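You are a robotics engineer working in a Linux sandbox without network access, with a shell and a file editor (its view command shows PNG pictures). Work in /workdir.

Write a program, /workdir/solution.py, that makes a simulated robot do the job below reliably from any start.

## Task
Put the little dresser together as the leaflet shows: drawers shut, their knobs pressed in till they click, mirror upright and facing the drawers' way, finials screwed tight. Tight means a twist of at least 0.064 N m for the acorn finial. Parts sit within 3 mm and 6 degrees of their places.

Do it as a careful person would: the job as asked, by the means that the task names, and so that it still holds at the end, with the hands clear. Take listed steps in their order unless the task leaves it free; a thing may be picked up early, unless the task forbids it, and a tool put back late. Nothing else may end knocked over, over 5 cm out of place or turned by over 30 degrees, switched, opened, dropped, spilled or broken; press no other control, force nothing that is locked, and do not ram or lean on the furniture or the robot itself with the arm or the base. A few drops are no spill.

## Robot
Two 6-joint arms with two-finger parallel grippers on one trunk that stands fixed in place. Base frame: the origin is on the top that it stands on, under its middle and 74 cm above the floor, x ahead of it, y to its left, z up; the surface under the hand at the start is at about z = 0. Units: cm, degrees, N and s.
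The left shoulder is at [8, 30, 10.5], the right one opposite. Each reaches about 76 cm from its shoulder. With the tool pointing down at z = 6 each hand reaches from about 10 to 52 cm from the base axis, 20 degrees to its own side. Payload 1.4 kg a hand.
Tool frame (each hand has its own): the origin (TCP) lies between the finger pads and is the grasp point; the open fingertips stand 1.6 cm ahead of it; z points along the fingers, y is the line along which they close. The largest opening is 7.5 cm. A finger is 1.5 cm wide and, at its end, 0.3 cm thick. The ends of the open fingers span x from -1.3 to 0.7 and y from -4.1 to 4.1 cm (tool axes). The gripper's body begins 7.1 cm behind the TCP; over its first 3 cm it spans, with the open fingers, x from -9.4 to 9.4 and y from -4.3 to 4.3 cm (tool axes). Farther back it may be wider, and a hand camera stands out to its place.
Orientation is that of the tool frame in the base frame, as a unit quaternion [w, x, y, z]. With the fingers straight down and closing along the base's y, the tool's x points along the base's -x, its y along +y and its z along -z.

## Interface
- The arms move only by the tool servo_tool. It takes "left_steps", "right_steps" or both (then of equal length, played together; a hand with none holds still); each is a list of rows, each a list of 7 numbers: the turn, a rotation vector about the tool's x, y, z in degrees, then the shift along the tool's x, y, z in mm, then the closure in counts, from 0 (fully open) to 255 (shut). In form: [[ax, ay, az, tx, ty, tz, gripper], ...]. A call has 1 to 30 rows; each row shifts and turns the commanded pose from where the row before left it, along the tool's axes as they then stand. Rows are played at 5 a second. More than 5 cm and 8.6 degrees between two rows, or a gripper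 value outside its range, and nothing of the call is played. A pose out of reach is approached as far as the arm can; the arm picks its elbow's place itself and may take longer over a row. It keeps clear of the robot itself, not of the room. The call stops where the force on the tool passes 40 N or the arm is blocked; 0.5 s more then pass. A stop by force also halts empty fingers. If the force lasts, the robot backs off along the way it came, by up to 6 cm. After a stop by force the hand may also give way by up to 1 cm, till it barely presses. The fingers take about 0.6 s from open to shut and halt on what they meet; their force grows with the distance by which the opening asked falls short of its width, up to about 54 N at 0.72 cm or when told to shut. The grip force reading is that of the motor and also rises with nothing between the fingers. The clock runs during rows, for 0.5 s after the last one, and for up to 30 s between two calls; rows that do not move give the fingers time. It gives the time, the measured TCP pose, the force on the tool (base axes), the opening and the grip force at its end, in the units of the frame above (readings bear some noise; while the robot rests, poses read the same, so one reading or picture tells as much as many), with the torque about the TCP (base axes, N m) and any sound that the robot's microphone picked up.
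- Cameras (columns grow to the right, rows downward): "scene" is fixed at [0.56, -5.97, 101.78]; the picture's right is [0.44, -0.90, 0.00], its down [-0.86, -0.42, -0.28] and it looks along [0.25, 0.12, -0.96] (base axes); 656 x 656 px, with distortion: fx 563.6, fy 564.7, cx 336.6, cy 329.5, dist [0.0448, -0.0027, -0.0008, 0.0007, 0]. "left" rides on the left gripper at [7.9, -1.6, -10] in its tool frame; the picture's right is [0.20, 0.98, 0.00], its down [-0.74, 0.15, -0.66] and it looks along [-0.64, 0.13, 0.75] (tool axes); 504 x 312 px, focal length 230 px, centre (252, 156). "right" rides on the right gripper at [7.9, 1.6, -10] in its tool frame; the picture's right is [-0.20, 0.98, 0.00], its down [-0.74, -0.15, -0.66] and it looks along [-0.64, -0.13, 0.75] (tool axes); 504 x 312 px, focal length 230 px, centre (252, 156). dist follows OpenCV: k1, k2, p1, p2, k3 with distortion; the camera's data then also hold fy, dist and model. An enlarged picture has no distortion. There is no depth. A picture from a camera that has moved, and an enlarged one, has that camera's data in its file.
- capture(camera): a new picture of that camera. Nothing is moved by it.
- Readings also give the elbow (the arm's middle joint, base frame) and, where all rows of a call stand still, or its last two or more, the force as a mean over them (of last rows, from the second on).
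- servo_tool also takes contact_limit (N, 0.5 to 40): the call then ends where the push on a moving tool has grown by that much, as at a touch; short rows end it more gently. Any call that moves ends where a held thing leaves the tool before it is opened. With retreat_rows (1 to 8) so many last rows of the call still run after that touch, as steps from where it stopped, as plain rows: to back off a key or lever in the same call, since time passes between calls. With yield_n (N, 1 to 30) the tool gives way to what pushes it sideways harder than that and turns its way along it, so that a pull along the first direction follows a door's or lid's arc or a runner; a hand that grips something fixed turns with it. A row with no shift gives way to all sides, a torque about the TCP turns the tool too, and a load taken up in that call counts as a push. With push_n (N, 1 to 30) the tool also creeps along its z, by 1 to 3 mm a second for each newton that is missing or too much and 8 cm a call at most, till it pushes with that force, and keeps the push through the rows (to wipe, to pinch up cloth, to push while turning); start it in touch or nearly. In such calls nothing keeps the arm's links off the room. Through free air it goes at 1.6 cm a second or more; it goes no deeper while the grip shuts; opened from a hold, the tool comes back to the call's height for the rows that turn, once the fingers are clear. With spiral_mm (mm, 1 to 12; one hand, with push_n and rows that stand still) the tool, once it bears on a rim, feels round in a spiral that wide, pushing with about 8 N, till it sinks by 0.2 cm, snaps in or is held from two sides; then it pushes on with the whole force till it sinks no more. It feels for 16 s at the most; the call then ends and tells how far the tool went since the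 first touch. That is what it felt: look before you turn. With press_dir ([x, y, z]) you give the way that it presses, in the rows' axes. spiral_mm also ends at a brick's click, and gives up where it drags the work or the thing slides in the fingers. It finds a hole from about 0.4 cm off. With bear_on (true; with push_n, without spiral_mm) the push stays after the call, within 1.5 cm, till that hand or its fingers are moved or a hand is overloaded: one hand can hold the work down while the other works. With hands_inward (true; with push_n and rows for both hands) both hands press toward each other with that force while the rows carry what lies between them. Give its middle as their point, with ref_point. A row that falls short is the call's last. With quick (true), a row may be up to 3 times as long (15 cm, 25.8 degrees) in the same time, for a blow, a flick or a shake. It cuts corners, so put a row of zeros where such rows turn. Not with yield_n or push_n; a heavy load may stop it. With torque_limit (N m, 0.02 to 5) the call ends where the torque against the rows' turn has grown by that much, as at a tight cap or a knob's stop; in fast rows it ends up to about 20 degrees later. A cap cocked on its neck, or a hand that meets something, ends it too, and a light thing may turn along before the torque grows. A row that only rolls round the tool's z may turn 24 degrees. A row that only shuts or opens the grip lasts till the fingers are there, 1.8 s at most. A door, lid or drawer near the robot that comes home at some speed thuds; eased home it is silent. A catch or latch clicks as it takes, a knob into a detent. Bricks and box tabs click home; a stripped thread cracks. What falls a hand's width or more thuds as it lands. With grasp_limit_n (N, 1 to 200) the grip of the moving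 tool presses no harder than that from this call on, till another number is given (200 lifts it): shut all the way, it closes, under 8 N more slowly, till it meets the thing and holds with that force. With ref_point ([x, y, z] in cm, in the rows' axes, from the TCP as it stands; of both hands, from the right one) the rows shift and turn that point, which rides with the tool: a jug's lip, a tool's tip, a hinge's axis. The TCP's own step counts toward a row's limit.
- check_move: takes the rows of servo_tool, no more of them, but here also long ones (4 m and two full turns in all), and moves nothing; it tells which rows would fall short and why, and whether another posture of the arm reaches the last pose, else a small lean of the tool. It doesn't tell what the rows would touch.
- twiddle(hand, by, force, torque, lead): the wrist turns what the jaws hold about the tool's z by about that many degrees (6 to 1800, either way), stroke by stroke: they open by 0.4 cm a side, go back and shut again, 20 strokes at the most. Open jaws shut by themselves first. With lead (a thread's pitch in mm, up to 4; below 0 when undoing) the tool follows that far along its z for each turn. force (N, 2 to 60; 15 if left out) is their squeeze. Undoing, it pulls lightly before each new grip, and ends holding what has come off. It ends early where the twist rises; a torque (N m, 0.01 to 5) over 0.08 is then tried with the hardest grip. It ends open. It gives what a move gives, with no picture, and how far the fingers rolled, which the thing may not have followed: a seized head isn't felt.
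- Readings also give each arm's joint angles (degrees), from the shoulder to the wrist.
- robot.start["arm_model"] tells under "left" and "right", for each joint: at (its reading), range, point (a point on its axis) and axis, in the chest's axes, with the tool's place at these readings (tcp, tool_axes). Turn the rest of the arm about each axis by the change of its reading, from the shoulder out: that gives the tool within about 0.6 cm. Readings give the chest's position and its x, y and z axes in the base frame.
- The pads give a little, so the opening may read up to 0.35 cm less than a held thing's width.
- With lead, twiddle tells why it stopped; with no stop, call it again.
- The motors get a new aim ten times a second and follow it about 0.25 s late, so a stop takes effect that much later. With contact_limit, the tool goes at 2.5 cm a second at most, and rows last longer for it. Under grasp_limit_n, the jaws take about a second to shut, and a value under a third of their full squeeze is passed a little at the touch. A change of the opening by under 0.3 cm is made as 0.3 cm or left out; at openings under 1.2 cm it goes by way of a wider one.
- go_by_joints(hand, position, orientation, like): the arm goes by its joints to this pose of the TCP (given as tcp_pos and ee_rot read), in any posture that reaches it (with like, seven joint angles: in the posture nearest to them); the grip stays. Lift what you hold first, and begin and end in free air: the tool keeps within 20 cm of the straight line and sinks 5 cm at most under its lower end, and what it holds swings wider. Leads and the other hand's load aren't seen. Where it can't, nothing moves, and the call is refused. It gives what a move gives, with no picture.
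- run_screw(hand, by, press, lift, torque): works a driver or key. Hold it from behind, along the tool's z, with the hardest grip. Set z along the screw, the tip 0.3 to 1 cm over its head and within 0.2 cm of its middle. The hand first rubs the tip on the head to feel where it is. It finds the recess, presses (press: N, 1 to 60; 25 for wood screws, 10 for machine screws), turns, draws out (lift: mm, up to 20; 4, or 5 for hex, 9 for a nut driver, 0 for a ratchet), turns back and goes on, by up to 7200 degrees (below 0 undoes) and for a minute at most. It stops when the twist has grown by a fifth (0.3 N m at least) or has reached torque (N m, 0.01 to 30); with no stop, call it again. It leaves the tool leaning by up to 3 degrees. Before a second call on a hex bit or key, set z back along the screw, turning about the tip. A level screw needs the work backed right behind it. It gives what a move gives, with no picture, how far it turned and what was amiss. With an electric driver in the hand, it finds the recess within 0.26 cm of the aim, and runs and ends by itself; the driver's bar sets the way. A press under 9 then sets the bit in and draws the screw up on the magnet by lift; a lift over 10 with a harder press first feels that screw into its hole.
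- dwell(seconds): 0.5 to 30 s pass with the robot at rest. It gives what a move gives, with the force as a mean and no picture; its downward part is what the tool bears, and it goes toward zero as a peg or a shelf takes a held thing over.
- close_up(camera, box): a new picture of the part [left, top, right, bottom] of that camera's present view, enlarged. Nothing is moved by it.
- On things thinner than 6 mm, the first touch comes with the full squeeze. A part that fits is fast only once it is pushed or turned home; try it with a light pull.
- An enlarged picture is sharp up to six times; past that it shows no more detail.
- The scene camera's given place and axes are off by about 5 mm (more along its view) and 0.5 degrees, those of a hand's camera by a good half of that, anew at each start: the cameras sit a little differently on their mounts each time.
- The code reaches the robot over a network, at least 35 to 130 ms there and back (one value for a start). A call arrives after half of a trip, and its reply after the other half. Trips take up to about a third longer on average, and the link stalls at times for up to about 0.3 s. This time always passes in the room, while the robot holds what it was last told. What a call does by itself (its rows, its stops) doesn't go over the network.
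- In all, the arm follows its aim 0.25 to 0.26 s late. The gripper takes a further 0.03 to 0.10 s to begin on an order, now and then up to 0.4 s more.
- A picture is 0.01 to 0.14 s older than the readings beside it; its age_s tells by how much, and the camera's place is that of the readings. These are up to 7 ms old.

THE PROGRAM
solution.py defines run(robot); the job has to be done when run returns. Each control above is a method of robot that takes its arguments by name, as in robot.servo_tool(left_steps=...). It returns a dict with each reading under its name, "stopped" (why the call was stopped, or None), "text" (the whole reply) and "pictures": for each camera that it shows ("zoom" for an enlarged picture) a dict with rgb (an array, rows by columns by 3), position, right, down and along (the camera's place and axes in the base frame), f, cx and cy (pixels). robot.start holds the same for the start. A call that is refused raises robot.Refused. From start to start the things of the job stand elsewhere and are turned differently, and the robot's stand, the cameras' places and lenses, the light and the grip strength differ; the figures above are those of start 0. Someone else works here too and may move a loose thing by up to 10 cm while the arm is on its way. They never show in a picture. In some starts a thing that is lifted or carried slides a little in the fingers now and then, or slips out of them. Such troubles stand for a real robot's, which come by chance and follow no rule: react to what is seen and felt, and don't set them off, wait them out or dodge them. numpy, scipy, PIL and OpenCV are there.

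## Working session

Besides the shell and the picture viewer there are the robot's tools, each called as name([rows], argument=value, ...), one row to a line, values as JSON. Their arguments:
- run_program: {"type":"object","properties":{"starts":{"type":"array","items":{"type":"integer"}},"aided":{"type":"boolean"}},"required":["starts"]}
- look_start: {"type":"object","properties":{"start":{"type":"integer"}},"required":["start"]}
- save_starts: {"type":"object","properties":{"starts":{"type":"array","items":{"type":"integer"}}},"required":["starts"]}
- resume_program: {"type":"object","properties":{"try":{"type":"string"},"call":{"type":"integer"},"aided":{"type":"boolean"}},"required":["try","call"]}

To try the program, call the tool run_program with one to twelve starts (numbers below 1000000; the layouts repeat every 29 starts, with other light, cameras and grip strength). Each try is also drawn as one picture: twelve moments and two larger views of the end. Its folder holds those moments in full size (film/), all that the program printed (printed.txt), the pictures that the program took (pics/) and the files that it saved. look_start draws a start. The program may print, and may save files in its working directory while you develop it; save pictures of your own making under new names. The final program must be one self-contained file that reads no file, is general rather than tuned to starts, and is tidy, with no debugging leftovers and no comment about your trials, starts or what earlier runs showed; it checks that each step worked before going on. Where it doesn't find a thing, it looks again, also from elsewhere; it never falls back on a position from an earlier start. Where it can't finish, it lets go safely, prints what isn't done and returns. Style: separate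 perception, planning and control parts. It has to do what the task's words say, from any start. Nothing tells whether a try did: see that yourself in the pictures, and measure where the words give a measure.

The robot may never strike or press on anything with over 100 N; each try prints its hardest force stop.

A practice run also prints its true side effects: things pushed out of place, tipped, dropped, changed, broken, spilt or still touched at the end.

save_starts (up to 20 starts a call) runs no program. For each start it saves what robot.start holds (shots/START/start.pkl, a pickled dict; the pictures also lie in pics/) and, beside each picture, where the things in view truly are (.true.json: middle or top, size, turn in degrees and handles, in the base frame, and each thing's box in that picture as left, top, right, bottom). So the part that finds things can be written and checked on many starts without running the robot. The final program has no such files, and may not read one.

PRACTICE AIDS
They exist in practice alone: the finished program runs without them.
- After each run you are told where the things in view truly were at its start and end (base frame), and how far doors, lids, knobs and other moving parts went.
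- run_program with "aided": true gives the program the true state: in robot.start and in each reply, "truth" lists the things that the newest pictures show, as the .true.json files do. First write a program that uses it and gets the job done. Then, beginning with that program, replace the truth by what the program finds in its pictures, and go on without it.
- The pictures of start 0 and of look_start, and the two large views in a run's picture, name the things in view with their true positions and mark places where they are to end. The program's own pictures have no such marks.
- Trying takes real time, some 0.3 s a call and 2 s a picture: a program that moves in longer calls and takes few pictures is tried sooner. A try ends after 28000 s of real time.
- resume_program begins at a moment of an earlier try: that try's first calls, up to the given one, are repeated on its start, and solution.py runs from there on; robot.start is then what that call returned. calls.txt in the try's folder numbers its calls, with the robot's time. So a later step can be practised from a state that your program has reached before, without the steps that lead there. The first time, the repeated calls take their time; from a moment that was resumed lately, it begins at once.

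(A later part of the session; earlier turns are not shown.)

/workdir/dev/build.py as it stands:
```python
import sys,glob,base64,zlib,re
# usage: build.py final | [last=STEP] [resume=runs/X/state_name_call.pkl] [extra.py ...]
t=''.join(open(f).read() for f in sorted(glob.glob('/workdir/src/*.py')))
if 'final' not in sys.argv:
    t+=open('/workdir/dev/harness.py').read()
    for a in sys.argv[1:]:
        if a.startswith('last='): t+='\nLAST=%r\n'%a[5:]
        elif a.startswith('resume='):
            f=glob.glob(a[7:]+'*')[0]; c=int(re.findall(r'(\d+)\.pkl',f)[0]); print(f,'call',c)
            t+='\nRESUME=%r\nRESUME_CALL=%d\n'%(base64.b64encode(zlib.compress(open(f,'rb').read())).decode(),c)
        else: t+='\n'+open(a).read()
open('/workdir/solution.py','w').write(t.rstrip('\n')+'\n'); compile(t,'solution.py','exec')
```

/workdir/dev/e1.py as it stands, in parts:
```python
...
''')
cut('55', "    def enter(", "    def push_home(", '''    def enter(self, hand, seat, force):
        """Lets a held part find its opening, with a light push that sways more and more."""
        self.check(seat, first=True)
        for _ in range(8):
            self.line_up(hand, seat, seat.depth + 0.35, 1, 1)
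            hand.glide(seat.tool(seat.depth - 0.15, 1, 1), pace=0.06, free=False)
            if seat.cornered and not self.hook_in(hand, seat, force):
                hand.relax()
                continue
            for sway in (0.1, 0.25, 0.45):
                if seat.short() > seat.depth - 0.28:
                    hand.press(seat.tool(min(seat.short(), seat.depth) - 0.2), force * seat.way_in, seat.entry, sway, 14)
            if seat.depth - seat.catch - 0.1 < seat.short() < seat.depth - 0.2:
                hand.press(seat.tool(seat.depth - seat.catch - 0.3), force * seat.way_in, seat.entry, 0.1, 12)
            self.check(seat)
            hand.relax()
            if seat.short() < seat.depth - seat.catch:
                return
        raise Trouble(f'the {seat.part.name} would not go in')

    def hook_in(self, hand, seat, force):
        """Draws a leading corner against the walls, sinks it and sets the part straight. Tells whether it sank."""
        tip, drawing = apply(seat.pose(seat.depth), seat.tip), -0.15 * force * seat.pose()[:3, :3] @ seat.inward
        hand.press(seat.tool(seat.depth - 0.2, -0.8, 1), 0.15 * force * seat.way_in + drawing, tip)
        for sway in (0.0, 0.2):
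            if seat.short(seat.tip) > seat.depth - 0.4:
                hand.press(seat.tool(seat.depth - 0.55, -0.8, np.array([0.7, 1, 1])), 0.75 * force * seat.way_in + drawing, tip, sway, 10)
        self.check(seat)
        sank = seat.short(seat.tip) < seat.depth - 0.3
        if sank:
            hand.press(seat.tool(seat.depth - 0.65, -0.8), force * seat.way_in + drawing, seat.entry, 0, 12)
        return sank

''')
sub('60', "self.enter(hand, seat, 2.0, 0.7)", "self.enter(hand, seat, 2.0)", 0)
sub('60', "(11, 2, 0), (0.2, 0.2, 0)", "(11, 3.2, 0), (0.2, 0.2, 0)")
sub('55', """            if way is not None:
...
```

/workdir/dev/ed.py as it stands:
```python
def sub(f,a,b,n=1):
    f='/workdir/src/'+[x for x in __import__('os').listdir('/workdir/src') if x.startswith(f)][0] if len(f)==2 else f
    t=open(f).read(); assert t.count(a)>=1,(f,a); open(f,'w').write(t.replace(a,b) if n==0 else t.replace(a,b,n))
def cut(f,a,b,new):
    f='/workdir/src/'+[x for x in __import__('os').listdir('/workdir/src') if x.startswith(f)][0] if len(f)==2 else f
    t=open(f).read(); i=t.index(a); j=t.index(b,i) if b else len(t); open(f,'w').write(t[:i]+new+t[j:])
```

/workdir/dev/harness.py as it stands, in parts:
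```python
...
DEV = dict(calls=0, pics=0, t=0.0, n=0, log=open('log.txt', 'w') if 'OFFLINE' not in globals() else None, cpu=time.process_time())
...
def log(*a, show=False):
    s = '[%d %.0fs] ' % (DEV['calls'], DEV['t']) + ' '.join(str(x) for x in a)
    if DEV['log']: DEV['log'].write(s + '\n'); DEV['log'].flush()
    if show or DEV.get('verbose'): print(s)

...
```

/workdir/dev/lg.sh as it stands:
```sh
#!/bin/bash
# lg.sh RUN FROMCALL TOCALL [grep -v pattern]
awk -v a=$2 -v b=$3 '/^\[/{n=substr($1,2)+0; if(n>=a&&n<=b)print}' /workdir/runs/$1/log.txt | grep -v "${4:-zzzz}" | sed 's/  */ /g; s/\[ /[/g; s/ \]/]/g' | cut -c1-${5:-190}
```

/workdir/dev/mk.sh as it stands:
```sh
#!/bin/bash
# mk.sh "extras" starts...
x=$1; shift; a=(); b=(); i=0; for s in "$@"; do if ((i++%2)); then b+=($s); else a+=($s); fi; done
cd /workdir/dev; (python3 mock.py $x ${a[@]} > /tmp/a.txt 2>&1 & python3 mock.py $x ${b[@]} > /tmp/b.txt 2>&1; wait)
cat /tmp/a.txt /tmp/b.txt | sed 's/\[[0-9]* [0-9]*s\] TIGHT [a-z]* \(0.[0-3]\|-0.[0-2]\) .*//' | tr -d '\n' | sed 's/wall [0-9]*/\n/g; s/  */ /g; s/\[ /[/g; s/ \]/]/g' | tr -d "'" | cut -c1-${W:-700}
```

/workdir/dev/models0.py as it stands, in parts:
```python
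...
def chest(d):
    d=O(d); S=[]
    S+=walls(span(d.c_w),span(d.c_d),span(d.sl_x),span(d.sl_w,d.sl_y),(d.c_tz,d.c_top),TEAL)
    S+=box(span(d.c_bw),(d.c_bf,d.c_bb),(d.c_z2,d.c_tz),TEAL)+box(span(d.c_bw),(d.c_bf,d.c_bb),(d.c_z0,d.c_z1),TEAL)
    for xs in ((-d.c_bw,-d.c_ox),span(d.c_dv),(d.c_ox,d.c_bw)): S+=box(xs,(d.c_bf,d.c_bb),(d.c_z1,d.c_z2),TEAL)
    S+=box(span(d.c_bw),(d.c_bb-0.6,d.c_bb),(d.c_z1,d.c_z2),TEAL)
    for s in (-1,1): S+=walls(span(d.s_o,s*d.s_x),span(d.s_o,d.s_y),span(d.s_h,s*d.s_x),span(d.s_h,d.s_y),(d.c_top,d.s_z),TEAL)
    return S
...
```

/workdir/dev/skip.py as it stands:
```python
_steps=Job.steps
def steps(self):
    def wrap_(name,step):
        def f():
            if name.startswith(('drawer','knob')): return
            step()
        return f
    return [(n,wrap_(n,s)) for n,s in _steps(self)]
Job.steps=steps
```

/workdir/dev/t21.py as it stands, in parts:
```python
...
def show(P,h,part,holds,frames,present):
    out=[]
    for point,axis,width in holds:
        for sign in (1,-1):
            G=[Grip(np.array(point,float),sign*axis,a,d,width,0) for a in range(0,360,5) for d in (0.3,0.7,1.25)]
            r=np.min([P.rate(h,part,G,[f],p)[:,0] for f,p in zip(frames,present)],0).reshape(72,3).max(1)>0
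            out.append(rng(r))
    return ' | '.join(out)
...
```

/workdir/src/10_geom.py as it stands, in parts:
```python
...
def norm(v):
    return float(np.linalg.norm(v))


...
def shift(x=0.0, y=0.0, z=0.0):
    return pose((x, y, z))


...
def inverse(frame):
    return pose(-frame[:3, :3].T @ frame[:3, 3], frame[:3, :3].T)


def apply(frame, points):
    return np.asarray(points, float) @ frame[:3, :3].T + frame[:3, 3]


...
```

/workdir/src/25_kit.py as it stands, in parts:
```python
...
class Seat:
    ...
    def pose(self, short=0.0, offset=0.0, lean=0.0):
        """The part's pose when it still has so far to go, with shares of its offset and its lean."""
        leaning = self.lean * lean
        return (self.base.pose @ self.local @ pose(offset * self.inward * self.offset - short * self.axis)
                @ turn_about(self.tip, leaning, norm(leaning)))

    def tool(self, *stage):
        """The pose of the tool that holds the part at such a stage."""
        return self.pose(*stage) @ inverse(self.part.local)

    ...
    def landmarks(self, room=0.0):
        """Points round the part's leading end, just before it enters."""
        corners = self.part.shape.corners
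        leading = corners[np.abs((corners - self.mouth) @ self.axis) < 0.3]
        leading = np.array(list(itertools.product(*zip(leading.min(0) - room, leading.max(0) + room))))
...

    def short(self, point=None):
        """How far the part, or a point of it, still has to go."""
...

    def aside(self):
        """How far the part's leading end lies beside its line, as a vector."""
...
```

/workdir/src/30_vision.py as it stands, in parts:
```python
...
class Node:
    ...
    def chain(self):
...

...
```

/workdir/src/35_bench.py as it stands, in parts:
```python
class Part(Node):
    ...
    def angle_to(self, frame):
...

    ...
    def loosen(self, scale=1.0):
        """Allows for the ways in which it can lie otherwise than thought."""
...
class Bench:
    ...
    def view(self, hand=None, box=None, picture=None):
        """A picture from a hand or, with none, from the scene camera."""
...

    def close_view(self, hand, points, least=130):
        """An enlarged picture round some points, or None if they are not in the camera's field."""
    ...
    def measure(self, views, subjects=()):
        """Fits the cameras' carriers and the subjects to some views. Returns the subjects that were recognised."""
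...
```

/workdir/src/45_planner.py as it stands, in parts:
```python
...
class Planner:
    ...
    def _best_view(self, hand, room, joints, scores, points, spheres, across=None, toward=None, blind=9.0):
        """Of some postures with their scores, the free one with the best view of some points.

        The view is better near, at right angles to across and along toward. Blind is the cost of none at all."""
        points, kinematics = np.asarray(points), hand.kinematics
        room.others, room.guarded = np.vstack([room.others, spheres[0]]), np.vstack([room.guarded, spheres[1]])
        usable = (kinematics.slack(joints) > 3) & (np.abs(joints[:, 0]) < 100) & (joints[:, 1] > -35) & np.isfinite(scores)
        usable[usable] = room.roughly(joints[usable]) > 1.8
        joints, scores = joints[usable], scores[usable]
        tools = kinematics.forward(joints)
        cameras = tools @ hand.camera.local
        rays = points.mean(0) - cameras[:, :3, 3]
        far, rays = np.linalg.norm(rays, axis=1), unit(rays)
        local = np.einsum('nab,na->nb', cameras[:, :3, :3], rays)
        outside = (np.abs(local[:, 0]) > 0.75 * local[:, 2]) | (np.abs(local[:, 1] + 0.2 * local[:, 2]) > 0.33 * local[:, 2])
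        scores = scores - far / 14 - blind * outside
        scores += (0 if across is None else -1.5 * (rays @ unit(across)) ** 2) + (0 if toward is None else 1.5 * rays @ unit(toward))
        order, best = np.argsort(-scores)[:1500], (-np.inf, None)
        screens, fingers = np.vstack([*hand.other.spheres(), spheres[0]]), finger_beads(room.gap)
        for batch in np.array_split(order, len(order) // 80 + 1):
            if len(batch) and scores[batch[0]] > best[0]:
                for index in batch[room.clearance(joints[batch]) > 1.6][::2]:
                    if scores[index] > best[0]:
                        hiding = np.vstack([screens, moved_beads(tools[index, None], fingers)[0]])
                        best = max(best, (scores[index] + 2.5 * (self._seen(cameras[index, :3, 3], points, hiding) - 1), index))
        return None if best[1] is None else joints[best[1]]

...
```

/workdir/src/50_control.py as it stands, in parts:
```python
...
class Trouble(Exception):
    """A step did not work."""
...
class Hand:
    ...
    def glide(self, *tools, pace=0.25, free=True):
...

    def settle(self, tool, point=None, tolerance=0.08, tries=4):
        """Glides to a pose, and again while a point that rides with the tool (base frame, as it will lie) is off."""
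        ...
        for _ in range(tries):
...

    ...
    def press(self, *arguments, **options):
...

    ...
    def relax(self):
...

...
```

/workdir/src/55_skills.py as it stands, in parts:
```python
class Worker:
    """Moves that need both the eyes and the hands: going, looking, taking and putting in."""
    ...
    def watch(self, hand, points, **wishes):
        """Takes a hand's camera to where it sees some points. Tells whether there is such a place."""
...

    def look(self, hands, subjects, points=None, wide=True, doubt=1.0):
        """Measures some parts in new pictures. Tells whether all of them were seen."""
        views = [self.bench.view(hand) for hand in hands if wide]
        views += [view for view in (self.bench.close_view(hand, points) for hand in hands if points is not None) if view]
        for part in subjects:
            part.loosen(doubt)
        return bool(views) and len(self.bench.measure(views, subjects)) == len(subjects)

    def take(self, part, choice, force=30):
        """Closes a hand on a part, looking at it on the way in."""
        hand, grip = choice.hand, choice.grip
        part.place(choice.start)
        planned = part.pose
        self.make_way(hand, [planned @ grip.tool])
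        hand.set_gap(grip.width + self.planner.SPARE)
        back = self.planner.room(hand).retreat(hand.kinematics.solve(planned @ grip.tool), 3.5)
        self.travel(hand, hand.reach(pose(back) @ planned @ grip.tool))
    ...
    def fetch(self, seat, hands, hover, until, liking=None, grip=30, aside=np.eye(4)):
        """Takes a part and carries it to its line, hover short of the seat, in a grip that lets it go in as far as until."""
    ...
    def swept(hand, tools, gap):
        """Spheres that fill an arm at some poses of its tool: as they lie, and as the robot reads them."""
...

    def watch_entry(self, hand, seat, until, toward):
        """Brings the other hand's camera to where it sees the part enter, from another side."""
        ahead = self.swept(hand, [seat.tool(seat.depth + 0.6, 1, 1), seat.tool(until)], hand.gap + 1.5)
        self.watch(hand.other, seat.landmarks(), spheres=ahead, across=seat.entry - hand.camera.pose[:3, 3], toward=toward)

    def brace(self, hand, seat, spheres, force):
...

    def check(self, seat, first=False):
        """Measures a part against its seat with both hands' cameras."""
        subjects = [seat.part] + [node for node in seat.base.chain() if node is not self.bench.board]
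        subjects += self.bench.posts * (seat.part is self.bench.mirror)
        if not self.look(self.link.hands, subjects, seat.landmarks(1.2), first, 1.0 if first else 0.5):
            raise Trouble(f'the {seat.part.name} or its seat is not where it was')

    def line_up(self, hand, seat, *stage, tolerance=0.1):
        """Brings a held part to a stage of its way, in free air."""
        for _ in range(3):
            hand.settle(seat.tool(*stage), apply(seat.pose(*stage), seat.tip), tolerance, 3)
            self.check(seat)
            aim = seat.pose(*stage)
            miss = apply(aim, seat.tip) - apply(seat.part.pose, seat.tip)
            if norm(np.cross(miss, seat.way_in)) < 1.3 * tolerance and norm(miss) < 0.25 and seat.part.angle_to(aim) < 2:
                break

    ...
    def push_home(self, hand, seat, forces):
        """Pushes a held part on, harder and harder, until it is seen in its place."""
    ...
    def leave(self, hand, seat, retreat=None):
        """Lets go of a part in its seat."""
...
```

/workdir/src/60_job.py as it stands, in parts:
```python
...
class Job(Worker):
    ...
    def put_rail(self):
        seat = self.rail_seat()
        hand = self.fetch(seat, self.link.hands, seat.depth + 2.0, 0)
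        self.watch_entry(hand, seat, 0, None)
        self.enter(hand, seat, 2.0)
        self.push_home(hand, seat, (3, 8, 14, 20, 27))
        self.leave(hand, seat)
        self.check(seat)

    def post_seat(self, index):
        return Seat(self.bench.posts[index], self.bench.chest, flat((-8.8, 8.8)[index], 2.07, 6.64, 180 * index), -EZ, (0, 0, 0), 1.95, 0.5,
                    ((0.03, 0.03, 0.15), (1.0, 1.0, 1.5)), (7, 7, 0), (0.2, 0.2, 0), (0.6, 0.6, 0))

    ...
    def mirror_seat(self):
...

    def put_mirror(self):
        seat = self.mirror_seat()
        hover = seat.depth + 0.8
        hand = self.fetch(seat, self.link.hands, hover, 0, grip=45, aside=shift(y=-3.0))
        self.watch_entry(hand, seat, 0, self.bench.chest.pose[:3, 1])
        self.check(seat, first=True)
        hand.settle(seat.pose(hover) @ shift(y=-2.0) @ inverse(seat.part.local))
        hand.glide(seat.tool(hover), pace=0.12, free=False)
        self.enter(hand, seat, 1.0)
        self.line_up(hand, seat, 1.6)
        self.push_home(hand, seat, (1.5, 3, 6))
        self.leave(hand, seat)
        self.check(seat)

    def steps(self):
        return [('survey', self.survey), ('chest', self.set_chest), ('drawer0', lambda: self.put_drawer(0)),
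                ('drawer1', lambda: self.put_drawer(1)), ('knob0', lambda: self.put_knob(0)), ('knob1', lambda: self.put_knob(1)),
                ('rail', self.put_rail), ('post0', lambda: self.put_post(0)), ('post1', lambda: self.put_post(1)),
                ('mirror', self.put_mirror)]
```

```bash
cd /workdir/dev; cat > e.py <<'E'
from ed import *
cut('55','    def look(','    def take(','''    def look(self, hands, subjects, points=None, wide=True, doubt=1.0, also=()):
        """Measures some parts in new pictures, and some more if they show. Tells whether all of the first were seen."""
        views = [self.bench.view(hand) for hand in hands if wide]
        views += [view for view in (self.bench.close_view(hand, points) for hand in hands if points is not None) if view]
        parts = subjects + [part for part in also if part not in subjects]
        for part in parts:
            part.loosen(doubt)
        return bool(views) and set(subjects) <= set(self.bench.measure(views, parts))

''')
cut('55','    def check(','    def line_up(','''    def check(self, seat, first=False, hands=None):
        """Measures a part against its seat, with both hands' cameras unless told otherwise."""
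        subjects = [seat.part] + (self.bench.posts if seat.part is self.bench.mirror else [seat.base])
        carriers = [node for node in seat.base.chain() if node is not self.bench.board]
        if not self.look(hands or self.link.hands, subjects, seat.landmarks(1.2), first, 1.0 if first else 0.5, carriers):
            raise Trouble(f'the {seat.part.name} or its seat is not where it was')

''')
cut('55','    def enter(','    def push_home(','''    def enter(self, hand, seat, force):
        """Lets a held part find its opening, with a light push that sways more and more."""
        self.check(seat, first=True)
        for pull in (0.5, 0.8, 0.6, 1.0) * 3:
            self.line_up(hand, seat, seat.depth + 0.35, 1, 1)
            hand.glide(seat.tool(seat.depth - 0.15 - 0.15 * seat.cornered, 1, 1), pace=0.06, free=False)
            if not seat.cornered or self.hook_in(hand, seat, force, pull):
                for sway in (0.1, 0.25, 0.45):
                    if seat.short() > seat.depth - 0.28:
                        hand.press(seat.tool(min(seat.short(), seat.depth) - 0.2), force * seat.way_in, seat.entry, sway, 14)
                if seat.depth - seat.catch - 0.1 < seat.short() < seat.depth - 0.2:
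                    hand.press(seat.tool(seat.depth - seat.catch - 0.3), force * seat.way_in, seat.entry, 0.1, 12)
                self.check(seat)
                if seat.short() < seat.depth - seat.catch:
                    return hand.relax()
            hand.relax()
        raise Trouble(f'the {seat.part.name} would not go in')

    def hook_in(self, hand, seat, force, pull):
        """Lands a leading corner, draws it against the walls, sinks it and sets the part straight. Tells whether it sank."""
        tip, drawing = apply(seat.pose(seat.depth), seat.tip), -0.5 * pull * force * seat.pose()[:3, :3] @ seat.inward
        hand.press(seat.tool(seat.depth - 0.35, 1, 1), 0.4 * force * seat.way_in, tip, rows=5)
        self.check(seat)
        if seat.short(seat.tip) > seat.depth - 0.04:
            return False
        for sway in (0.0, 0.0, 0.2):
            if seat.short(seat.tip) > seat.depth - 0.4:
                stage = min(seat.short(seat.tip), seat.depth) - 0.3, -0.4, 1
                hand.press(seat.tool(*stage), force * (0.6 + 2 * sway) * seat.way_in + drawing, tip, sway, 10)
        self.check(seat)
        sank = seat.short(seat.tip) < seat.depth - 0.3
        if sank:
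            hand.press(seat.tool(seat.depth - 0.65, -0.4), force * seat.way_in + 0.6 * drawing, seat.entry, 0, 12)
        return sank

''')
sub('55','''    def watch_entry(self, hand, seat, until, toward):
        """Brings the other hand's camera to where it sees the part enter, from another side."""
        ahead = self.swept(hand, [seat.tool(seat.depth + 0.6, 1, 1), seat.tool(until)], hand.gap + 1.5)
        self.watch(hand.other, seat.landmarks(), spheres=ahead, across=seat.entry - hand.camera.pose[:3, 3], toward=toward)
''','''    def watch_entry(self, hand, seat, **wishes):
        """Brings the other hand's camera to where it sees the part enter, by default from another side."""
        ahead = self.swept(hand, [seat.tool(seat.depth + 0.6, 1, 1), seat.tool(0)], hand.gap + 1.5)
        self.watch(hand.other, seat.landmarks(), spheres=ahead, **wishes or {'across': seat.entry - hand.camera.pose[:3, 3]})
''')
sub('60','self.watch_entry(hand, seat, 0, None)','self.watch_entry(hand, seat)',0)
sub('60','(11, 3.2, 0), (0.2, 0.2, 0)','(11, 3.2, 0), (0.35, 0.3, 0)')
sub('60','(7, 7, 0), (0.2, 0.2, 0)','(7, 7, 0), (0.35, 0.35, 0)')
cut('60','    def put_mirror(','    def steps(','''    def put_mirror(self):
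        seat, axes = self.mirror_seat(), self.bench.chest.pose[:3, :3]
        hover = seat.depth + 0.8
        hand = self.fetch(seat, self.link.hands, hover, 0, grip=45, aside=shift(y=-3.0))
        self.watch_entry(hand, seat, across=axes[:, 0], toward=axes[:, 1])
        self.check(seat, first=True)
        self.pass_between(hand, seat, hover)
        self.enter(hand, seat, 1.2)
        self.line_up(hand, seat, 1.7)
        self.push_home(hand, seat, (1.5, 3, 6))
        self.leave(hand, seat)
        self.check(seat)

    def pass_between(self, hand, seat, hover):
        """Brings the mirror in between the cradles from the front."""
        for _ in range(5):
            for _ in range(2):
                hand.settle(seat.pose(hover) @ shift(y=-1.7) @ inverse(seat.part.local), tries=3)
                self.check(seat)
            hand.glide(seat.tool(hover), pace=0.12, free=False)
            self.check(seat)
            if norm(seat.aside()) < 0.5 and seat.part.angle_to(seat.pose()) < 3:
                return
        raise Trouble('the mirror would not pass between the posts')

''')
sub('45','''        local = np.einsum('nab,na->nb', cameras[:, :3, :3], rays)
        outside = (np.abs(local[:, 0]) > 0.75 * local[:, 2]) | (np.abs(local[:, 1] + 0.2 * local[:, 2]) > 0.33 * local[:, 2])
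        scores = scores - far / 14 - blind * outside
''','''        right, down, ahead = np.einsum('nab,nma->bnm', cameras[:, :3, :3], points - cameras[:, None, :3, 3])
        outside = (np.abs(right) > 0.8 * ahead) | (np.abs(down + 0.2 * ahead) > 0.36 * ahead)
        scores = scores - far / 14 - blind * outside.mean(1)
''')
E
python3 e.py; cat > rep.py <<'E'
_enter=Worker.enter
def enter(self,hand,seat,force):
    for k in range(3 if seat.part.name in ('rail','post') else 1):
        if k:
            hand.glide(seat.tool(seat.depth+1.0),pace=0.1,free=False)
        c=DEV['calls']; DEV['tries']=0; _enter(self,hand,seat,force); log('ENTERED',seat.part.name,'tries',DEV['tries'],'calls',DEV['calls']-c,show=True)
Worker.enter=enter
_hook=Worker.hook_in
def hook(self,*a):
    DEV['tries']=DEV.get('tries',0)+1; return _hook(self,*a)
Worker.hook_in=hook
E
cd ..; dev/mk.sh skip.py 0 3 9 12; python3 dev/build.py dev/skip.py dev/rep.py
```

```text
0 [103 248s] end pics 77 cpu 4 
 [111 260s] end pics 80 cpu 4 
 [105 259s] end pics 77 cpu 4 
 [20 45s] TIGHT right -0.5 [travel, take, take, fetch][114 278s] end pics 80 cpu 4 
```

run_program(starts=[0,4,11,17])

```text
start 0: the program ran to its end; ended at 319 s after 208 calls; force stops 0; side effects: mini post0 is still touched; picture: runs/029_start0/film.png
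truly, at the start (base frame, cm): little teal chest middle [26.8, 3.8, 4.9], turned -90.0 degrees; little drawer middle [21.5, 24.2, 2.8], turned -90.0 degrees; little drawer middle [35.0, 24.3, 2.8], turned -90.0 degrees; scalloped rail middle [26.4, -19.7, 2.4], turned -90.0 degrees; mirror post middle [19.3, -14.3, 8.4], turned -90.0 degrees; mirror post middle [19.4, -20.3, 8.4], turned 90.0 degrees; arched mirror middle [34.4, -19.7, 7.8], turned -90.0 degrees; brass drawer knob middle [20.7, 35.3, 2.4], turned -90.0 degrees; brass drawer knob middle [28.7, 35.3, 2.4], turned -90.0 degrees; acorn finial middle [16.5, -26.1, 1.8], turned 158.0 degrees; acorn finial middle [29.7, -29.8, 1.8], turned 124.0 degrees; yellow t-shirt middle [58.9, 20.6, 3.5], its own corners (two of the hem, then the upper outer ends) [[61.3, 14.6, 0.1], [56.6, 19.7, 0.1], [60.0, 31.2, 0.1], [62.8, 23.0, 0.1]], the middle of its top edge [61.0, 22.2, 7.7], 17% lying open; dresser leaflet middle [58.4, -11.0, 13.3], turned -90.0 degrees; dresser project board middle [28.7, 3.8, 1.4], turned -90.0 degrees
truly, at the end (base frame, cm): little teal chest middle [33.9, 3.2, 5.2], turned -93.0 degrees; little drawer middle [21.5, 24.2, 2.8], turned -90.0 degrees; little drawer middle [35.0, 24.3, 2.8], turned -90.0 degrees; scalloped rail middle [35.9, 3.0, 9.2], turned -93.0 degrees; mirror post middle [35.5, 10.6, 16.6], turned -93.0 degrees; mirror post middle [19.4, -20.3, 8.4], turned 90.0 degrees; arched mirror middle [34.4, -19.7, 7.8], turned -90.0 degrees; brass drawer knob middle [20.7, 35.2, 2.4], turned -90.0 degrees; brass drawer knob middle [28.7, 35.3, 2.4], turned -90.0 degrees; dresser project board middle [28.7, 3.8, 1.4], turned -90.0 degrees; yellow t-shirt middle [58.9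, 20.6, 3.5], its own corners (two of the hem, then the upper outer ends) [[61.3, 14.6, 0.1], [56.6, 19.7, 0.1], [60.0, 31.2, 0.1], [62.8, 23.0, 0.1]], the middle of its top edge [61.0, 22.2, 7.7], 17% lying open; dresser leaflet middle [58.4, -11.0, 13.3], turned -90.0 degrees
[67 117s] ENTERED rail tries 1 calls 29
[132 213s] ENTERED rail tries 3 calls 64
[173 271s] ENTERED rail tries 2 calls 40
[208 319s] FAILED post0 Trouble('the post or its seat is not where it was')
[208 319s] end pics 86 cpu 22 wall 789

start 4: the program ran to its end; ended at 721 s after 601 calls; force stops 0; side effects: mini post1 is still touched; picture: runs/029_start4/film.png
truly, at the start (base frame, cm): little teal chest middle [31.2, 11.9, 4.9], turned 180.0 degrees; little drawer middle [23.8, 26.9, 2.8], turned -91.0 degrees; little drawer middle [37.3, 26.6, 2.8], turned -91.0 degrees; scalloped rail middle [27.4, -17.2, 2.4], turned -91.0 degrees; mirror post middle [20.5, -11.6, 8.4], turned -91.0 degrees; mirror post middle [20.4, -17.6, 8.4], turned 89.0 degrees; arched mirror middle [35.4, -17.4, 7.8], turned -91.0 degrees; brass drawer knob middle [23.4, 37.9, 2.4], turned -91.0 degrees; brass drawer knob middle [31.4, 37.8, 2.4], turned -91.0 degrees; acorn finial middle [16.3, -20.8, 1.8], turned 59.0 degrees; acorn finial middle [19.2, -34.2, 1.2], turned -41.0 degrees; yellow t-shirt middle [58.9, 20.6, 3.5], its own corners (two of the hem, then the upper outer ends) [[61.3, 14.6, 0.1], [56.6, 19.7, 0.1], [60.0, 31.2, 0.1], [62.8, 23.0, 0.1]], the middle of its top edge [61.0, 22.2, 7.7], 17% lying open; dresser leaflet middle [58.7, -13.6, 13.3], turned -90.0 degrees; dresser project board middle [30.4, 6.2, 1.4], turned -91.0 degrees
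truly, at the end (base frame, cm): little teal chest middle [33.0, 5.2, 4.9], turned -91.0 degrees; little drawer middle [23.8, 26.9, 2.8], turned -91.0 degrees; little drawer middle [37.3, 26.6, 2.8], turned -91.0 degrees; scalloped rail middle [35.1, 5.2, 8.9], turned -91.0 degrees; mirror post middle [35.2, 13.4, 15.0], turned -92.0 degrees; mirror post middle [34.2, -3.7, 16.9], turned 90.0 degrees; arched mirror middle [35.4, -17.4, 7.8], turned -91.0 degrees; brass drawer knob middle [23.4, 37.9, 2.4], turned -91.0 degrees; brass drawer knob middle [31.4, 37.7, 2.4], turned -91.0 degrees; acorn finial middle [16.3, -20.8, 1.8], turned 59.0 degrees; acorn finial middle [19.2, -34.2, 1.2], turned -41.0 degrees; dresser project board middle [30.4, 6.2, 1.4], turned -91.0 degrees; dresser leaflet middle [58.7, -13.6, 13.3], turned -90.0 degrees; yellow t-shirt middle [58.9, 20.6, 3.5], its own corners (two of the hem, then the upper outer ends) [[61.3, 14.6, 0.1], [56.6, 19.7, 0.1], [60.0, 31.2, 0.1], [62.8, 23.0, 0.1]], the middle of its top edge [61.0, 22.2, 7.7], 17% lying open
[146 204s] ENTERED rail tries 6 calls 107
[232 295s] ENTERED rail tries 4 calls 85
[310 381s] ENTERED rail tries 6 calls 77
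[364 453s] ENTERED post tries 1 calls 32
[410 510s] ENTERED post tries 2 calls 45
[433 542s] ENTERED post tries 1 calls 22
[601 721s] FAILED post1 Trouble('the post would not go in')
[601 721s] end pics 256 cpu 48 wall 1698

start 11: the program ran to its end; ended at 163 s after 145 calls; force stops 0; side effects: mini gallery is still touched; picture: runs/029_start11/film.png
truly, at the start (base frame, cm): little teal chest middle [31.7, 1.9, 4.9], turned -85.0 degrees; little drawer middle [24.8, 21.9, 2.8], turned -85.0 degrees; little drawer middle [38.2, 23.0, 2.8], turned -85.0 degrees; scalloped rail middle [33.0, -21.6, 2.4], turned -85.0 degrees; mirror post middle [25.6, -16.7, 8.4], turned -85.0 degrees; mirror post middle [26.7, -21.7, 8.3], turned 95.0 degrees; arched mirror middle [41.0, -20.9, 7.8], turned -85.0 degrees; brass drawer knob middle [23.2, 32.9, 2.4], turned -85.0 degrees; brass drawer knob middle [31.2, 33.5, 2.4], turned -85.0 degrees; acorn finial middle [21.8, -22.6, 1.8], turned 131.0 degrees; acorn finial middle [35.1, -37.5, 1.2], turned -5.0 degrees; yellow t-shirt middle [63.9, 15.6, 3.5], its own corners (two of the hem, then the upper outer ends) [[66.3, 9.6, 0.1], [61.6, 14.7, 0.1], [65.0, 26.2, 0.1], [67.8, 18.0, 0.1]], the middle of its top edge [66.0, 17.2, 7.7], 17% lying open; dresser project board middle [33.5, 2.1, 1.4], turned -85.0 degrees; dresser leaflet middle [63.0, -19.0, 13.3], turned -90.0 degrees
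truly, at the end (base frame, cm): little teal chest middle [34.3, 2.2, 4.9], turned -86.0 degrees; little drawer middle [24.8, 21.9, 2.8], turned -85.0 degrees; little drawer middle [38.3, 23.0, 2.8], turned -85.0 degrees; scalloped rail middle [36.5, 2.2, 10.1], turned -87.0 degrees; mirror post middle [26.9, -21.7, 8.3], turned 96.0 degrees; arched mirror middle [41.0, -20.9, 7.8], turned -85.0 degrees; brass drawer knob middle [23.3, 32.9, 2.4], turned -85.0 degrees; acorn finial middle [35.1, -37.5, 1.2], turned -5.0 degrees; dresser project board middle [33.5, 2.1, 1.4], turned -85.0 degrees; yellow t-shirt middle [63.9, 15.6, 3.5], its own corners (two of the hem, then the upper outer ends) [[66.3, 9.6, 0.1], [61.6, 14.7, 0.1], [65.0, 26.2, 0.1], [67.8, 18.0, 0.1]], the middle of its top edge [66.0, 17.2, 7.7], 17% lying open; dresser leaflet middle [63.0, -19.0, 13.3], turned -90.0 degrees
[145 162s] FAILED rail Trouble('the rail would not go in')
[145 162s] end pics 59 cpu 19 wall 358

start 17: the program ran to its end; ended at 423 s after 323 calls; force stops 0; side effects: mini post1 is still touched; mini post0 does not stay where it was left; picture: runs/029_start17/film.png
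truly, at the start (base frame, cm): little teal chest middle [27.0, 1.1, 4.9], turned -18.0 degrees; little drawer middle [23.7, 19.3, 2.8], turned -91.0 degrees; little drawer middle [37.2, 19.1, 2.8], turned -91.0 degrees; scalloped rail middle [27.7, -24.8, 2.4], turned -91.0 degrees; mirror post middle [20.8, -19.2, 8.4], turned -91.0 degrees; arched mirror middle [35.7, -24.9, 7.8], turned -91.0 degrees; brass drawer knob middle [23.2, 30.3, 2.4], turned -91.0 degrees; brass drawer knob middle [31.2, 30.2, 2.4], turned -91.0 degrees; acorn finial middle [12.6, -21.1, 1.2], turned 139.0 degrees; acorn finial middle [29.4, -13.1, 1.8], turned -109.0 degrees; dresser leaflet middle [57.6, -18.3, 13.3], turned -90.0 degrees; yellow t-shirt middle [58.9, 15.6, 3.5], its own corners (two of the hem, then the upper outer ends) [[61.3, 9.6, 0.1], [56.6, 14.7, 0.1], [60.0, 26.2, 0.1], [62.8, 18.0, 0.1]], the middle of its top edge [61.0, 17.2, 7.7], 17% lying open; dresser project board middle [30.5, -1.3, 1.4], turned -91.0 degrees
truly, at the end (base frame, cm): little teal chest middle [33.1, -2.9, 5.6], turned -88.0 degrees; little drawer middle [23.7, 19.3, 2.8], turned -91.0 degrees; little drawer middle [37.2, 19.1, 2.8], turned -91.0 degrees; scalloped rail middle [35.1, -2.6, 9.6], turned -89.0 degrees; mirror post middle [34.7, 6.1, 15.2], turned -89.0 degrees; mirror post middle [35.5, -10.8, 17.2], turned 93.0 degrees; arched mirror middle [35.7, -24.9, 7.8], turned -91.0 degrees; brass drawer knob middle [23.2, 30.3, 2.4], turned -91.0 degrees; brass drawer knob middle [31.2, 30.2, 2.4], turned -91.0 degrees; acorn finial middle [12.6, -21.1, 1.2], turned 139.0 degrees; dresser leaflet middle [57.6, -18.3, 13.3], turned -90.0 degrees; dresser project board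 middle [30.5, -1.3, 1.4], turned -91.0 degrees; yellow t-shirt middle [58.9, 15.6, 3.5], its own corners (two of the hem, then the upper outer ends) [[61.3, 9.6, 0.1], [56.6, 14.7, 0.1], [60.0, 26.2, 0.1], [62.8, 18.0, 0.1]], the middle of its top edge [61.0, 17.2, 7.7], 17% lying open
[65 107s] ENTERED rail tries 2 calls 39
[87 132s] ENTERED rail tries 1 calls 21
[109 153s] ENTERED rail tries 1 calls 21
[170 233s] ENTERED post tries 2 calls 37
[197 264s] ENTERED post tries 1 calls 26
[225 296s] ENTERED post tries 1 calls 27
[318 420s] ENTERED post tries 3 calls 70
[323 423s] FAILED post1 Trouble('the post or its seat is not where it was')
[323 423s] end pics 145 cpu 30 wall 945
```

```bash
cd /workdir; dev/lg.sh 029_start11 20 145 'measure\|gap\|travel' 150 | head -70
```

```text
[20 40s] glide right want [0. -1.53 -1.87 3.4 0. -0.] left [0.02 -1.02 0.22 -0.57 0.03 -0.41] err [0.15 -0.01 0.32]
[21 42s] glide right want [0.02 -2.51 -2.12 3.27 0.03 -0.41] left [0.05 -0.94 0.25 -0.99 0.04 -0.36] err [0.25 -0.01 0.24]
[22 46s] near limit right [-7.5 2.1 12.5 -3. 51.8 107.8]
[28 56s] check rail in -1.69 tip -1.66 aside [0.43 0.33 -0.] turn [0.1 -0.2 0.4]
[29 59s] glide right want [3.87 -6.09 10.07 -10.75 -8.91 1.92] left [0.17 -0.33 0.45 -0.29 -0.28 0.77] err [-0.06 -0.01 -0.01]
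[31 59s] check rail in -0.58 tip -0.18 aside [0.38 0.3 -0.] turn [10.1 -3.2 -0.5]
[32 62s] glide right want [0.21 -0.11 1.36 -1.53 -0.18 0.73] left [-0.09 0.22 0.05 0.1 0.2 0.14] err [-0.03 -0.04 -0.19]
[33 63s] press right [0. -0. -0.8] () moved [0. 0.04 0.04] turned [0.2 -0.4 0.]
[35 63s] check rail in -0.39 tip -0.02 aside [0.21 0.3 -0.] turn [11.5 -2.7 0.5]
[37 66s] glide right want [0.05 -0.21 -0.92 1.42 -0.5 -0.5] left [0.05 0.09 -0.89 1.01 -0.01 0.01] err [0.02 0.06 0.28]
[38 67s] glide right want [0.05 0.09 -0.89 1.01 -0.01 0.01] left [0.25 0.09 -0.13 -0.05 0. 0.11] err [-0.06 0.18 0.03]
[39 68s] glide right want [0.25 0.09 -0.13 -0.05 0. 0.11] left [-0.05 0.1 0.17 -0.25 0.1 0.02] err [0.02 0. -0.11]
[41 68s] check rail in -0.87 tip -0.47 aside [0.33 0.25 -0.] turn [11.1 -3.1 -0.1]
[42 71s] glide right want [-0.03 0.49 1.13 -1.46 0.05 0.1] left [-0.13 0.32 -0.08 -0.08 0.04 0.09] err [0.12 -0.02 -0.16]
[43 72s] press right [0. -0. -0.8] () moved [0.2 -0.15 0.06] turned [0.1 -0.2 -0.3]
[45 72s] check rail in -0.42 tip -0.03 aside [0.33 0.2 -0.] turn [11.3 -3. 0.]
[47 75s] glide right want [-0.03 0.15 -1.07 1.35 -0.15 -0.01] left [-0.03 -0.05 0.21 -0.34 -0.04 -0.01] err [0.04 -0.01 -0.03]
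[49 75s] check rail in -0.82 tip -0.41 aside [0.33 0.22 0.] turn [10.9 -3.2 0.]
[50 78s] glide right want [-0.03 0.32 1.34 -1.77 -0.02 0.04] left [-0.04 0.03 0.34 0.15 -0.03 0.05] err [-0.13 -0.14 -0.27]
[51 79s] press right [0. -0. -0.8] () moved [0.03 0.02 0.05] turned [0.4 -0.4 0.]
[53 79s] check rail in -0.48 tip -0.10 aside [0.19 0.4 0.] turn [11.5 -2.8 0.1]
[55 82s] glide right want [-0.02 -0.08 -0.8 1.56 -0.22 -0.02] left [-0.01 -0.09 -0.11 0.2 0.2 -0.03] err [-0.05 0.02 0.11]
[56 83s] glide right want [-0.01 -0.09 -0.11 0.2 0.2 -0.03] left [-0.01 -0.09 -0. -0.12 0.11 -0.03] err [0.01 0.04 0.1]
[57 84s] glide right want [-0.01 -0.09 -0. -0.12 0.11 -0.03] left [-0.01 -0.09 0.1 -0.13 -0.1 -0.03] err [0.03 -0.02 0.02]
[59 84s] check rail in -0.61 tip -0.19 aside [0.36 0.25 -0.] turn [10.8 -3.4 0.1]
[60 87s] glide right want [-0. 0.07 1.28 -1.69 0.03 -0.08] left [-0. 0.08 0.64 -0.6 0.02 -0.08] err [-0.07 -0.04 -0.34]
[61 89s] press right [0. -0. -0.8] () moved [0.08 0. -0.02] turned [0.2 -0.3 0.]
[63 89s] check rail in -0.47 tip -0.09 aside [0.22 0.39 0.] turn [11.3 -2.9 0.]
[65 91s] glide right want [-0.08 -0.28 -0.47 1.2 -0.13 -0.03] left [0.04 -0.1 -0.08 -0.1 -0.01 -0.04] err [0.04 0.06 0.14]
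[66 92s] glide right want [0.04 -0.1 -0.08 -0.1 -0.01 -0.04] left [0.04 0.1 -0.08 -0.1 -0.02 -0.04] err [0.04 0.06 -0.]
[68 92s] check rail in -0.70 tip -0.30 aside [0.37 0.19 0.] turn [10.9 -3.1 0.1]
[69 95s] glide right want [0.07 0.37 0.95 -1.42 -0.2 -0.04] left [0.06 -0.01 0.49 -0.23 -0.22 -0.03] err [-0.09 -0.09 -0.28]
[70 96s] press right [0. -0. -0.8] () moved [-0.08 0.03 -0.06] turned [0.3 -0.1 0.2]
[72 96s] check rail in -0.46 tip -0.09 aside [0.26 0.37 0.] turn [11.3 -2.8 0.1]
[74 99s] glide right want [0.07 -0.05 -0.81 1.39 -0.2 -0.06] left [0.07 -0.06 0.45 -0.22 0.01 -0.06] err [-0.14 -0.03 -0.2]
[75 100s] glide right want [0.07 -0.06 0.45 -0.22 0.01 -0.06] left [0.07 -0.06 0.27 -0.13 0.01 -0.06] err [-0.1 -0. -0.1]
[76 102s] glide right want [0.07 -0.06 0.27 -0.13 0.01 -0.06] left [0.08 -0.06 -0.05 -0.03 0.01 -0.07] err [-0.02 0.06 0.08]
[78 102s] check rail in -0.63 tip -0.20 aside [0.4 0.29 0.] turn [11. -3.4 0.]
[79 104s] glide right want [0.06 0.19 1.11 -1.52 0.05 -0.17] left [0.04 0.11 0.11 0.38 -0.07 0.35] err [-0.12 -0.09 -0.24]
[80 106s] press right [0. -0. -0.8] () moved [0. 0. 0.07] turned [0.5 -0.3 -0.1]
[82 106s] check rail in -0.46 tip -0.11 aside [0.21 0.43 0.] turn [11.4 -2.6 -0.2]
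[84 108s] glide right want [0.08 -0.09 -0.99 2.01 -0.32 0.24] left [0.09 -0.1 -0.43 0.4 -0.11 -0.27] err [-0. 0.06 0.25]
[85 110s] glide right want [0.09 -0.1 -0.43 0.4 -0.11 -0.27] left [0.2 -0.01 0.28 -0.43 0. 0.34] err [-0.06 0.12 -0.08]
[86 111s] glide right want [0.2 -0.01 0.28 -0.43 0. 0.34] left [-0.09 0.01 -0.03 0.07 0.09 0.15] err [0.03 -0.04 0.01]
[88 111s] check rail in -0.69 tip -0.28 aside [0.41 0.32 0.] turn [10.9 -3.2 -0.2]
[89 113s] glide right want [0.12 0.3 1.01 -1.28 0.03 0.18] left [0.01 0.12 0.34 -0. 0.02 0.09] err [-0.12 -0.07 -0.3]
[90 115s] press right [0. -0. -0.8] () moved [-0.01 -0. 0.06] turned [0.3 -0.4 -0.1]
[92 115s] check rail in -0.51 tip -0.13 aside [0.28 0.41 0.] turn [11.5 -2.9 -0.2]
[94 118s] glide right want [0.2 0.01 -0.93 1.59 0.12 0.17] left [0. 0.01 -0.58 0.58 0.03 0.06] err [0.04 0.04 0.24]
[95 119s] glide right want [0. 0.01 -0.58 0.58 0.03 0.06] left [0.01 0.01 0.45 -0.47 0.03 0.06] err [-0.03 -0.01 -0.19]
[96 120s] glide right want [0.01 0.01 0.45 -0.47 0.03 0.06] left [0. 0.01 0.16 0.03 0.03 0.06] err [-0.06 -0.04 -0.11]
[98 120s] check rail in -0.86 tip -0.45 aside [0.3 0.36 0.] turn [11.1 -3.2 -0.1]
[99 122s] glide right want [-0.02 0.26 1.4 -1.51 0.13 0.08] left [-0.03 0.18 0.1 0.21 -0.09 0.08] err [-0.05 -0.09 -0.25]
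[100 124s] press right [0. -0. -0.8] () moved [0.04 -0.02 0.03] turned [0.5 -0.4 0.]
[102 124s] check rail in -0.44 tip -0.09 aside [0.16 0.36 0.] turn [11.5 -2.5 0.1]
[104 127s] glide right want [0.11 -0.08 -1.05 2.01 -0.34 0.14] left [-0.07 -0.08 -0.21 0.33 0.26 -0.06] err [-0.04 -0.01 0.15]
[105 128s] glide right want [-0.07 -0.08 -0.21 0.33 0.26 -0.06] left [-0.07 -0.09 0.2 -0.51 -0.03 -0.08] err [0.11 0.01 0.04]
[106 129s] glide right want [-0.07 -0.09 0.2 -0.51 -0.03 -0.08] left [-0.07 -0.09 0.21 -0.21 0.06 -0.07] err [0. -0.04 -0.02]
[108 129s] check rail in -0.74 tip -0.31 aside [0.38 0.26 0.] turn [11. -3.4 -0.1]
[109 132s] glide right want [-0.02 0.31 1.2 -1.61 0.16 0.01] left [-0.03 0.24 0.01 0.32 -0.17 0.01] err [-0.03 -0.11 -0.26]
[110 134s] press right [0. -0. -0.8] () moved [0.03 -0.07 -0.04] turned [0.4 -0.3 0.]
[112 134s] check rail in -0.47 tip -0.10 aside [0.22 0.34 0.] turn [11.4 -2.8 0.1]
[114 136s] glide right want [0.09 0.04 -0.96 1.6 -0.17 -0.01] left [0.2 0.03 -0.21 0.31 -0.17 -0.02] err [-0.08 0.07 0.03]
[115 138s] glide right want [0.2 0.03 -0.21 0.31 -0.17 -0.02] left [-0.09 0.04 0.07 0. 0.24 -0.02] err [-0.03 -0.03 -0.05]
[117 138s] check rail in -0.70 tip -0.28 aside [0.38 0.3 0.] turn [11.1 -3.3 -0.1]
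[118 140s] glide right want [0.02 0.28 1.09 -1.4 0.11 -0.05] left [-0. 0.2 0.01 0.32 -0.31 -0.05] err [-0.02 -0.12 -0.25]
[119 142s] press right [0. -0. -0.8] () moved [0. 0. -0.01] turned [0.5 -0.3 0.2]
[121 142s] check rail in -0.47 tip -0.10 aside [0.21 0.34 0.] turn [11.4 -2.7 0.1]
[123 144s] glide right want [0.19 0.04 -1. 1.7 -0.21 0.04] left [0.01 0.03 -0.26 0.3 -0.11 0.03] err [0.03 -0.01 0.07]
[125 144s] check rail in -0.59 tip -0.20 aside [0.31 0.19 0.] turn [10.9 -3. 0.1]
```

```bash
cd /workdir; for s in 0 4 17; do echo == $s; dev/lg.sh 029_start$s 0 999 'measure\|gap\|travel\|glide' 150 | grep -A1 'press.*-0.8\]\|ENTERED' | grep 'check\|ENTERED' | sed 's/ [0-9]*s\] check//; s/aside//; s/turn//; s/ -\?0\.\] \[/] [/' | tr '\n' ';' | sed 's/;/; /g'; echo; done
```

```text
== 0
[56 rail in -0.34 tip 0.10  [-0.36 0.25 -0.]  [11.2 3.5 -0.1]; [67 117s] ENTERED rail tries 1 calls 29; [72 rail in -1.07 tip -1.09  [-0.08 -0.15 -0.]  [0.1 -0.1 0.2]; [84 rail in -0.33 tip 0.10  [-0.39 0.25 -0.]  [11.1 3.4 0.1]; [101 rail in -0.33 tip 0.10  [-0.34 0.3 -0.]  [11.1 3.4 -0.]; [120 rail in -0.33 tip 0.11  [-0.47 0.25 -0.]  [11.1 3.5 0.3]; [132 213s] ENTERED rail tries 3 calls 64; [137 rail in -1.09 tip -1.15  [0.02 -0.07 -0.]  [-0.1 -0.6 0.2]; [145 rail in -0.36 tip 0.10  [-0.38 0.26 -0.]  [11.2 3.7 0.1]; [163 rail in -0.31 tip 0.11  [-0.26 0.23 -0.]  [11.1 3.4 0.1]; [173 271s] ENTERED rail tries 2 calls 40; 
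== 4
[55 rail in -0.38 tip 0.06  [-0.43 0.25 -0.]  [11. 3.4 0.]; [79 rail in -0.32 tip 0.07  [-0.22 0.25 -0.]  [11. 3. 0.1]; [94 rail in -0.31 tip 0.07  [-0.39 0.16 -0.]  [10.5 3. -0.1]; [109 rail in -0.34 tip 0.07  [-0.4 0.2 -0.]  [11.1 3.2 0.1]; [124 rail in -0.40 tip 0.03  [-0.46 0.32 -0.]  [11.3 3.4 0.]; [137 rail in -0.28 tip 0.07  [-0.42 0.24 -0.]  [11. 2.6 -0.1]; [145 rail in 0.82 tip 0.83  [0.04 -0.02 0.]  [0.3 0.1 -0.]; [146 204s] ENTERED rail tries 6 calls 107; [151 rail in -1.07 tip -1.09  [0.02 -0.04 -0.]  [-0.4 -0.2 0.3]; [165 rail in -0.38 tip 0.05  [-0.38 0.21 -0.]  [11.2 3.4 0.1]; [190 rail in -0.42 tip 0.02  [-0.38 0.39 -0.]  [11.4 3.5 -0.2]; [200 rail in -0.39 tip 0.05  [-0.4 0.26 -0.]  [11. 3.4 -0.2]; [223 rail in -0.41 tip 0.04  [-0.47 0.28 -0.]  [11.1 3.6 -0.1]; [232 295s] ENTERED rail tries 4 calls 85; [237 rail in -1.06 tip -1.07  [-0.09 0.03 -0.]  [-0.5 -0.1 0.]; [246 rail in -0.41 tip 0.02  [-0.41 0.29 -0.]  [11.1 3.4 -0.1]; [255 rail in -0.43 tip 0.02  [-0.47 0.45 -0.]  [11.5 3.6 -0.2]; [265 rail in -0.41 tip 0.03  [-0.48 0.36 -0.]  [11.1 3.5 -0.]; [273 rail in -0.38 tip 0.05  [-0.4 0.31 -0.]  [11.1 3.3 -0.1]; [287 rail in -0.41 tip 0.04  [-0.54 0.34 -0.]  [11.2 3.6 -0.1]; [301 rail in -0.34 tip 0.06  [-0.35 0.2 -0.]  [10.9 3.1 -0.1]; [310 381s] ENTERED rail tries 6 calls 77; [355 post in -0.09 tip 0.06  [-0.47 0.27 -0.]  [7.3 7.3 0.1]; [364 453s] ENTERED post tries 1 calls 32; [369 post in -1.45 tip -1.43  [-0.07 -0.1 -0.]  [0.9 0.5 0.5]; [387 post in -0.10 tip 0.05  [-0.49 0.26 -0.]  [6.9 7.5 0.2]; [401 post in -0.08 tip 0.07  [-0.4 0.39 -0.]  [7.2 7.2 0.3]; [410 510s] ENTERED post tries 2 calls 45; [415 post in -1.09 tip -1.08  [0.08 0.01 -0.]  [0.3 -0.1 -0.1]; [424 post in -0.09 tip 0.06  [-0.43 0.44 -0.]  [7.3 7.2 -0.1]; [433 542s] ENTERED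 post tries 1 calls 22; [479 post in -0.13 tip 0.02  [-0.27 0.38 -0.]  [-7.3 -7.3 -0.3]; [487 post in -0.12 tip 0.03  [-0.27 0.35 -0.]  [-7. -7.1 -0.3]; [497 post in -0.12 tip 0.02  [-0.34 0.19 -0.]  [-7. -7.1 -0.2]; [507 post in -0.12 tip 0.03  [-0.37 0.24 -0.]  [-7. -7.2 -0.2]; [522 post in -0.10 tip 0.04  [-0.19 0.19 -0.]  [-6.9 -6.7 0.1]; [542 post in -0.12 tip 0.04  [-0.38 0.46 -0.]  [-7.5 -7.3 -0.2]; [552 post in -0.12 tip 0.03  [-0.35 0.39 -0.]  [-7.2 -7.1 -0.1]; [561 post in -0.11 tip 0.04  [-0.33 0.32 -0.]  [-7.1 -7.1 0.]; [576 post in -0.11 tip 0.04  [-0.33 0.4 -0.]  [-7.5 -7.1 -0.2]; [584 post in -0.12 tip 0.03  [-0.48 0.53 -0.]  [-7.2 -7.2 -0.1]; [592 post in -0.12 tip 0.03  [-0.42 0.51 -0.]  [-7.3 -7.1 0.]; [600 post in -0.12 tip 0.03  [-0.36 0.43 -0.]  [-7.2 -7.1 -0.1]; 
== 17
[42 rail in -0.36 tip 0.07  [-0.37 0.3 -0.]  [11.3 3.4 0.3]; [56 rail in -0.34 tip 0.07  [-0.38 0.33 -0.]  [11.2 3.2 0.1]; [65 107s] ENTERED rail tries 2 calls 39; [70 rail in -1.13 tip -1.16  [-0.08 -0.02 -0.]  [-0.1 -0.3 0.4]; [78 rail in -0.33 tip 0.11  [-0.37 0.27 -0.]  [11.3 3.5 0.1]; [87 132s] ENTERED rail tries 1 calls 21; [92 rail in -1.21 tip -1.21  [-0.29 0.2 -0.]  [0.2 0. 0.7]; [102 rail in -0.24 tip 0.14  [-0.31 0.2 -0.]  [10.9 2.8 -0.5]; [109 153s] ENTERED rail tries 1 calls 21; [146 post in -0.32 tip -0.16  [-0.24 0.41 -0.]  [7.4 7.7 -0.2]; [161 post in -0.07 tip 0.08  [-0.53 0.33 -0.]  [7.2 7.3 0.3]; [170 233s] ENTERED post tries 2 calls 37; [175 post in -1.13 tip -1.14  [-0.05 0.01 -0.]  [-0.1 -0.1 0.3]; [188 post in -0.06 tip 0.09  [-0.37 0.48 -0.]  [7.3 7.4 -0.1]; [197 264s] ENTERED post tries 1 calls 26; [202 post in -1.56 tip -1.55  [0.18 0.13 -0.]  [0.3 0.3 -0.2]; [216 post in -0.05 tip 0.10  [-0.42 0.57 -0.]  [7.5 7.4 0.1]; [225 296s] ENTERED post tries 1 calls 27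; [265 post in 0.00 tip 0.15  [-0.4 0.44 0.]  [-7.2 -7.1 -0.3]; [287 post in 0.00 tip 0.14  [-0.44 0.29 0.]  [-6.8 -6.8 0.1]; [309 post in 0.02 tip 0.17  [-0.12 0.36 0.]  [-7.2 -7. 0.]; [318 420s] ENTERED post tries 3 calls 70; [323 post in -0.06 tip -0.09  [0.35 -0.73 0.]  [2.1 0.9 -0.1]; 
```

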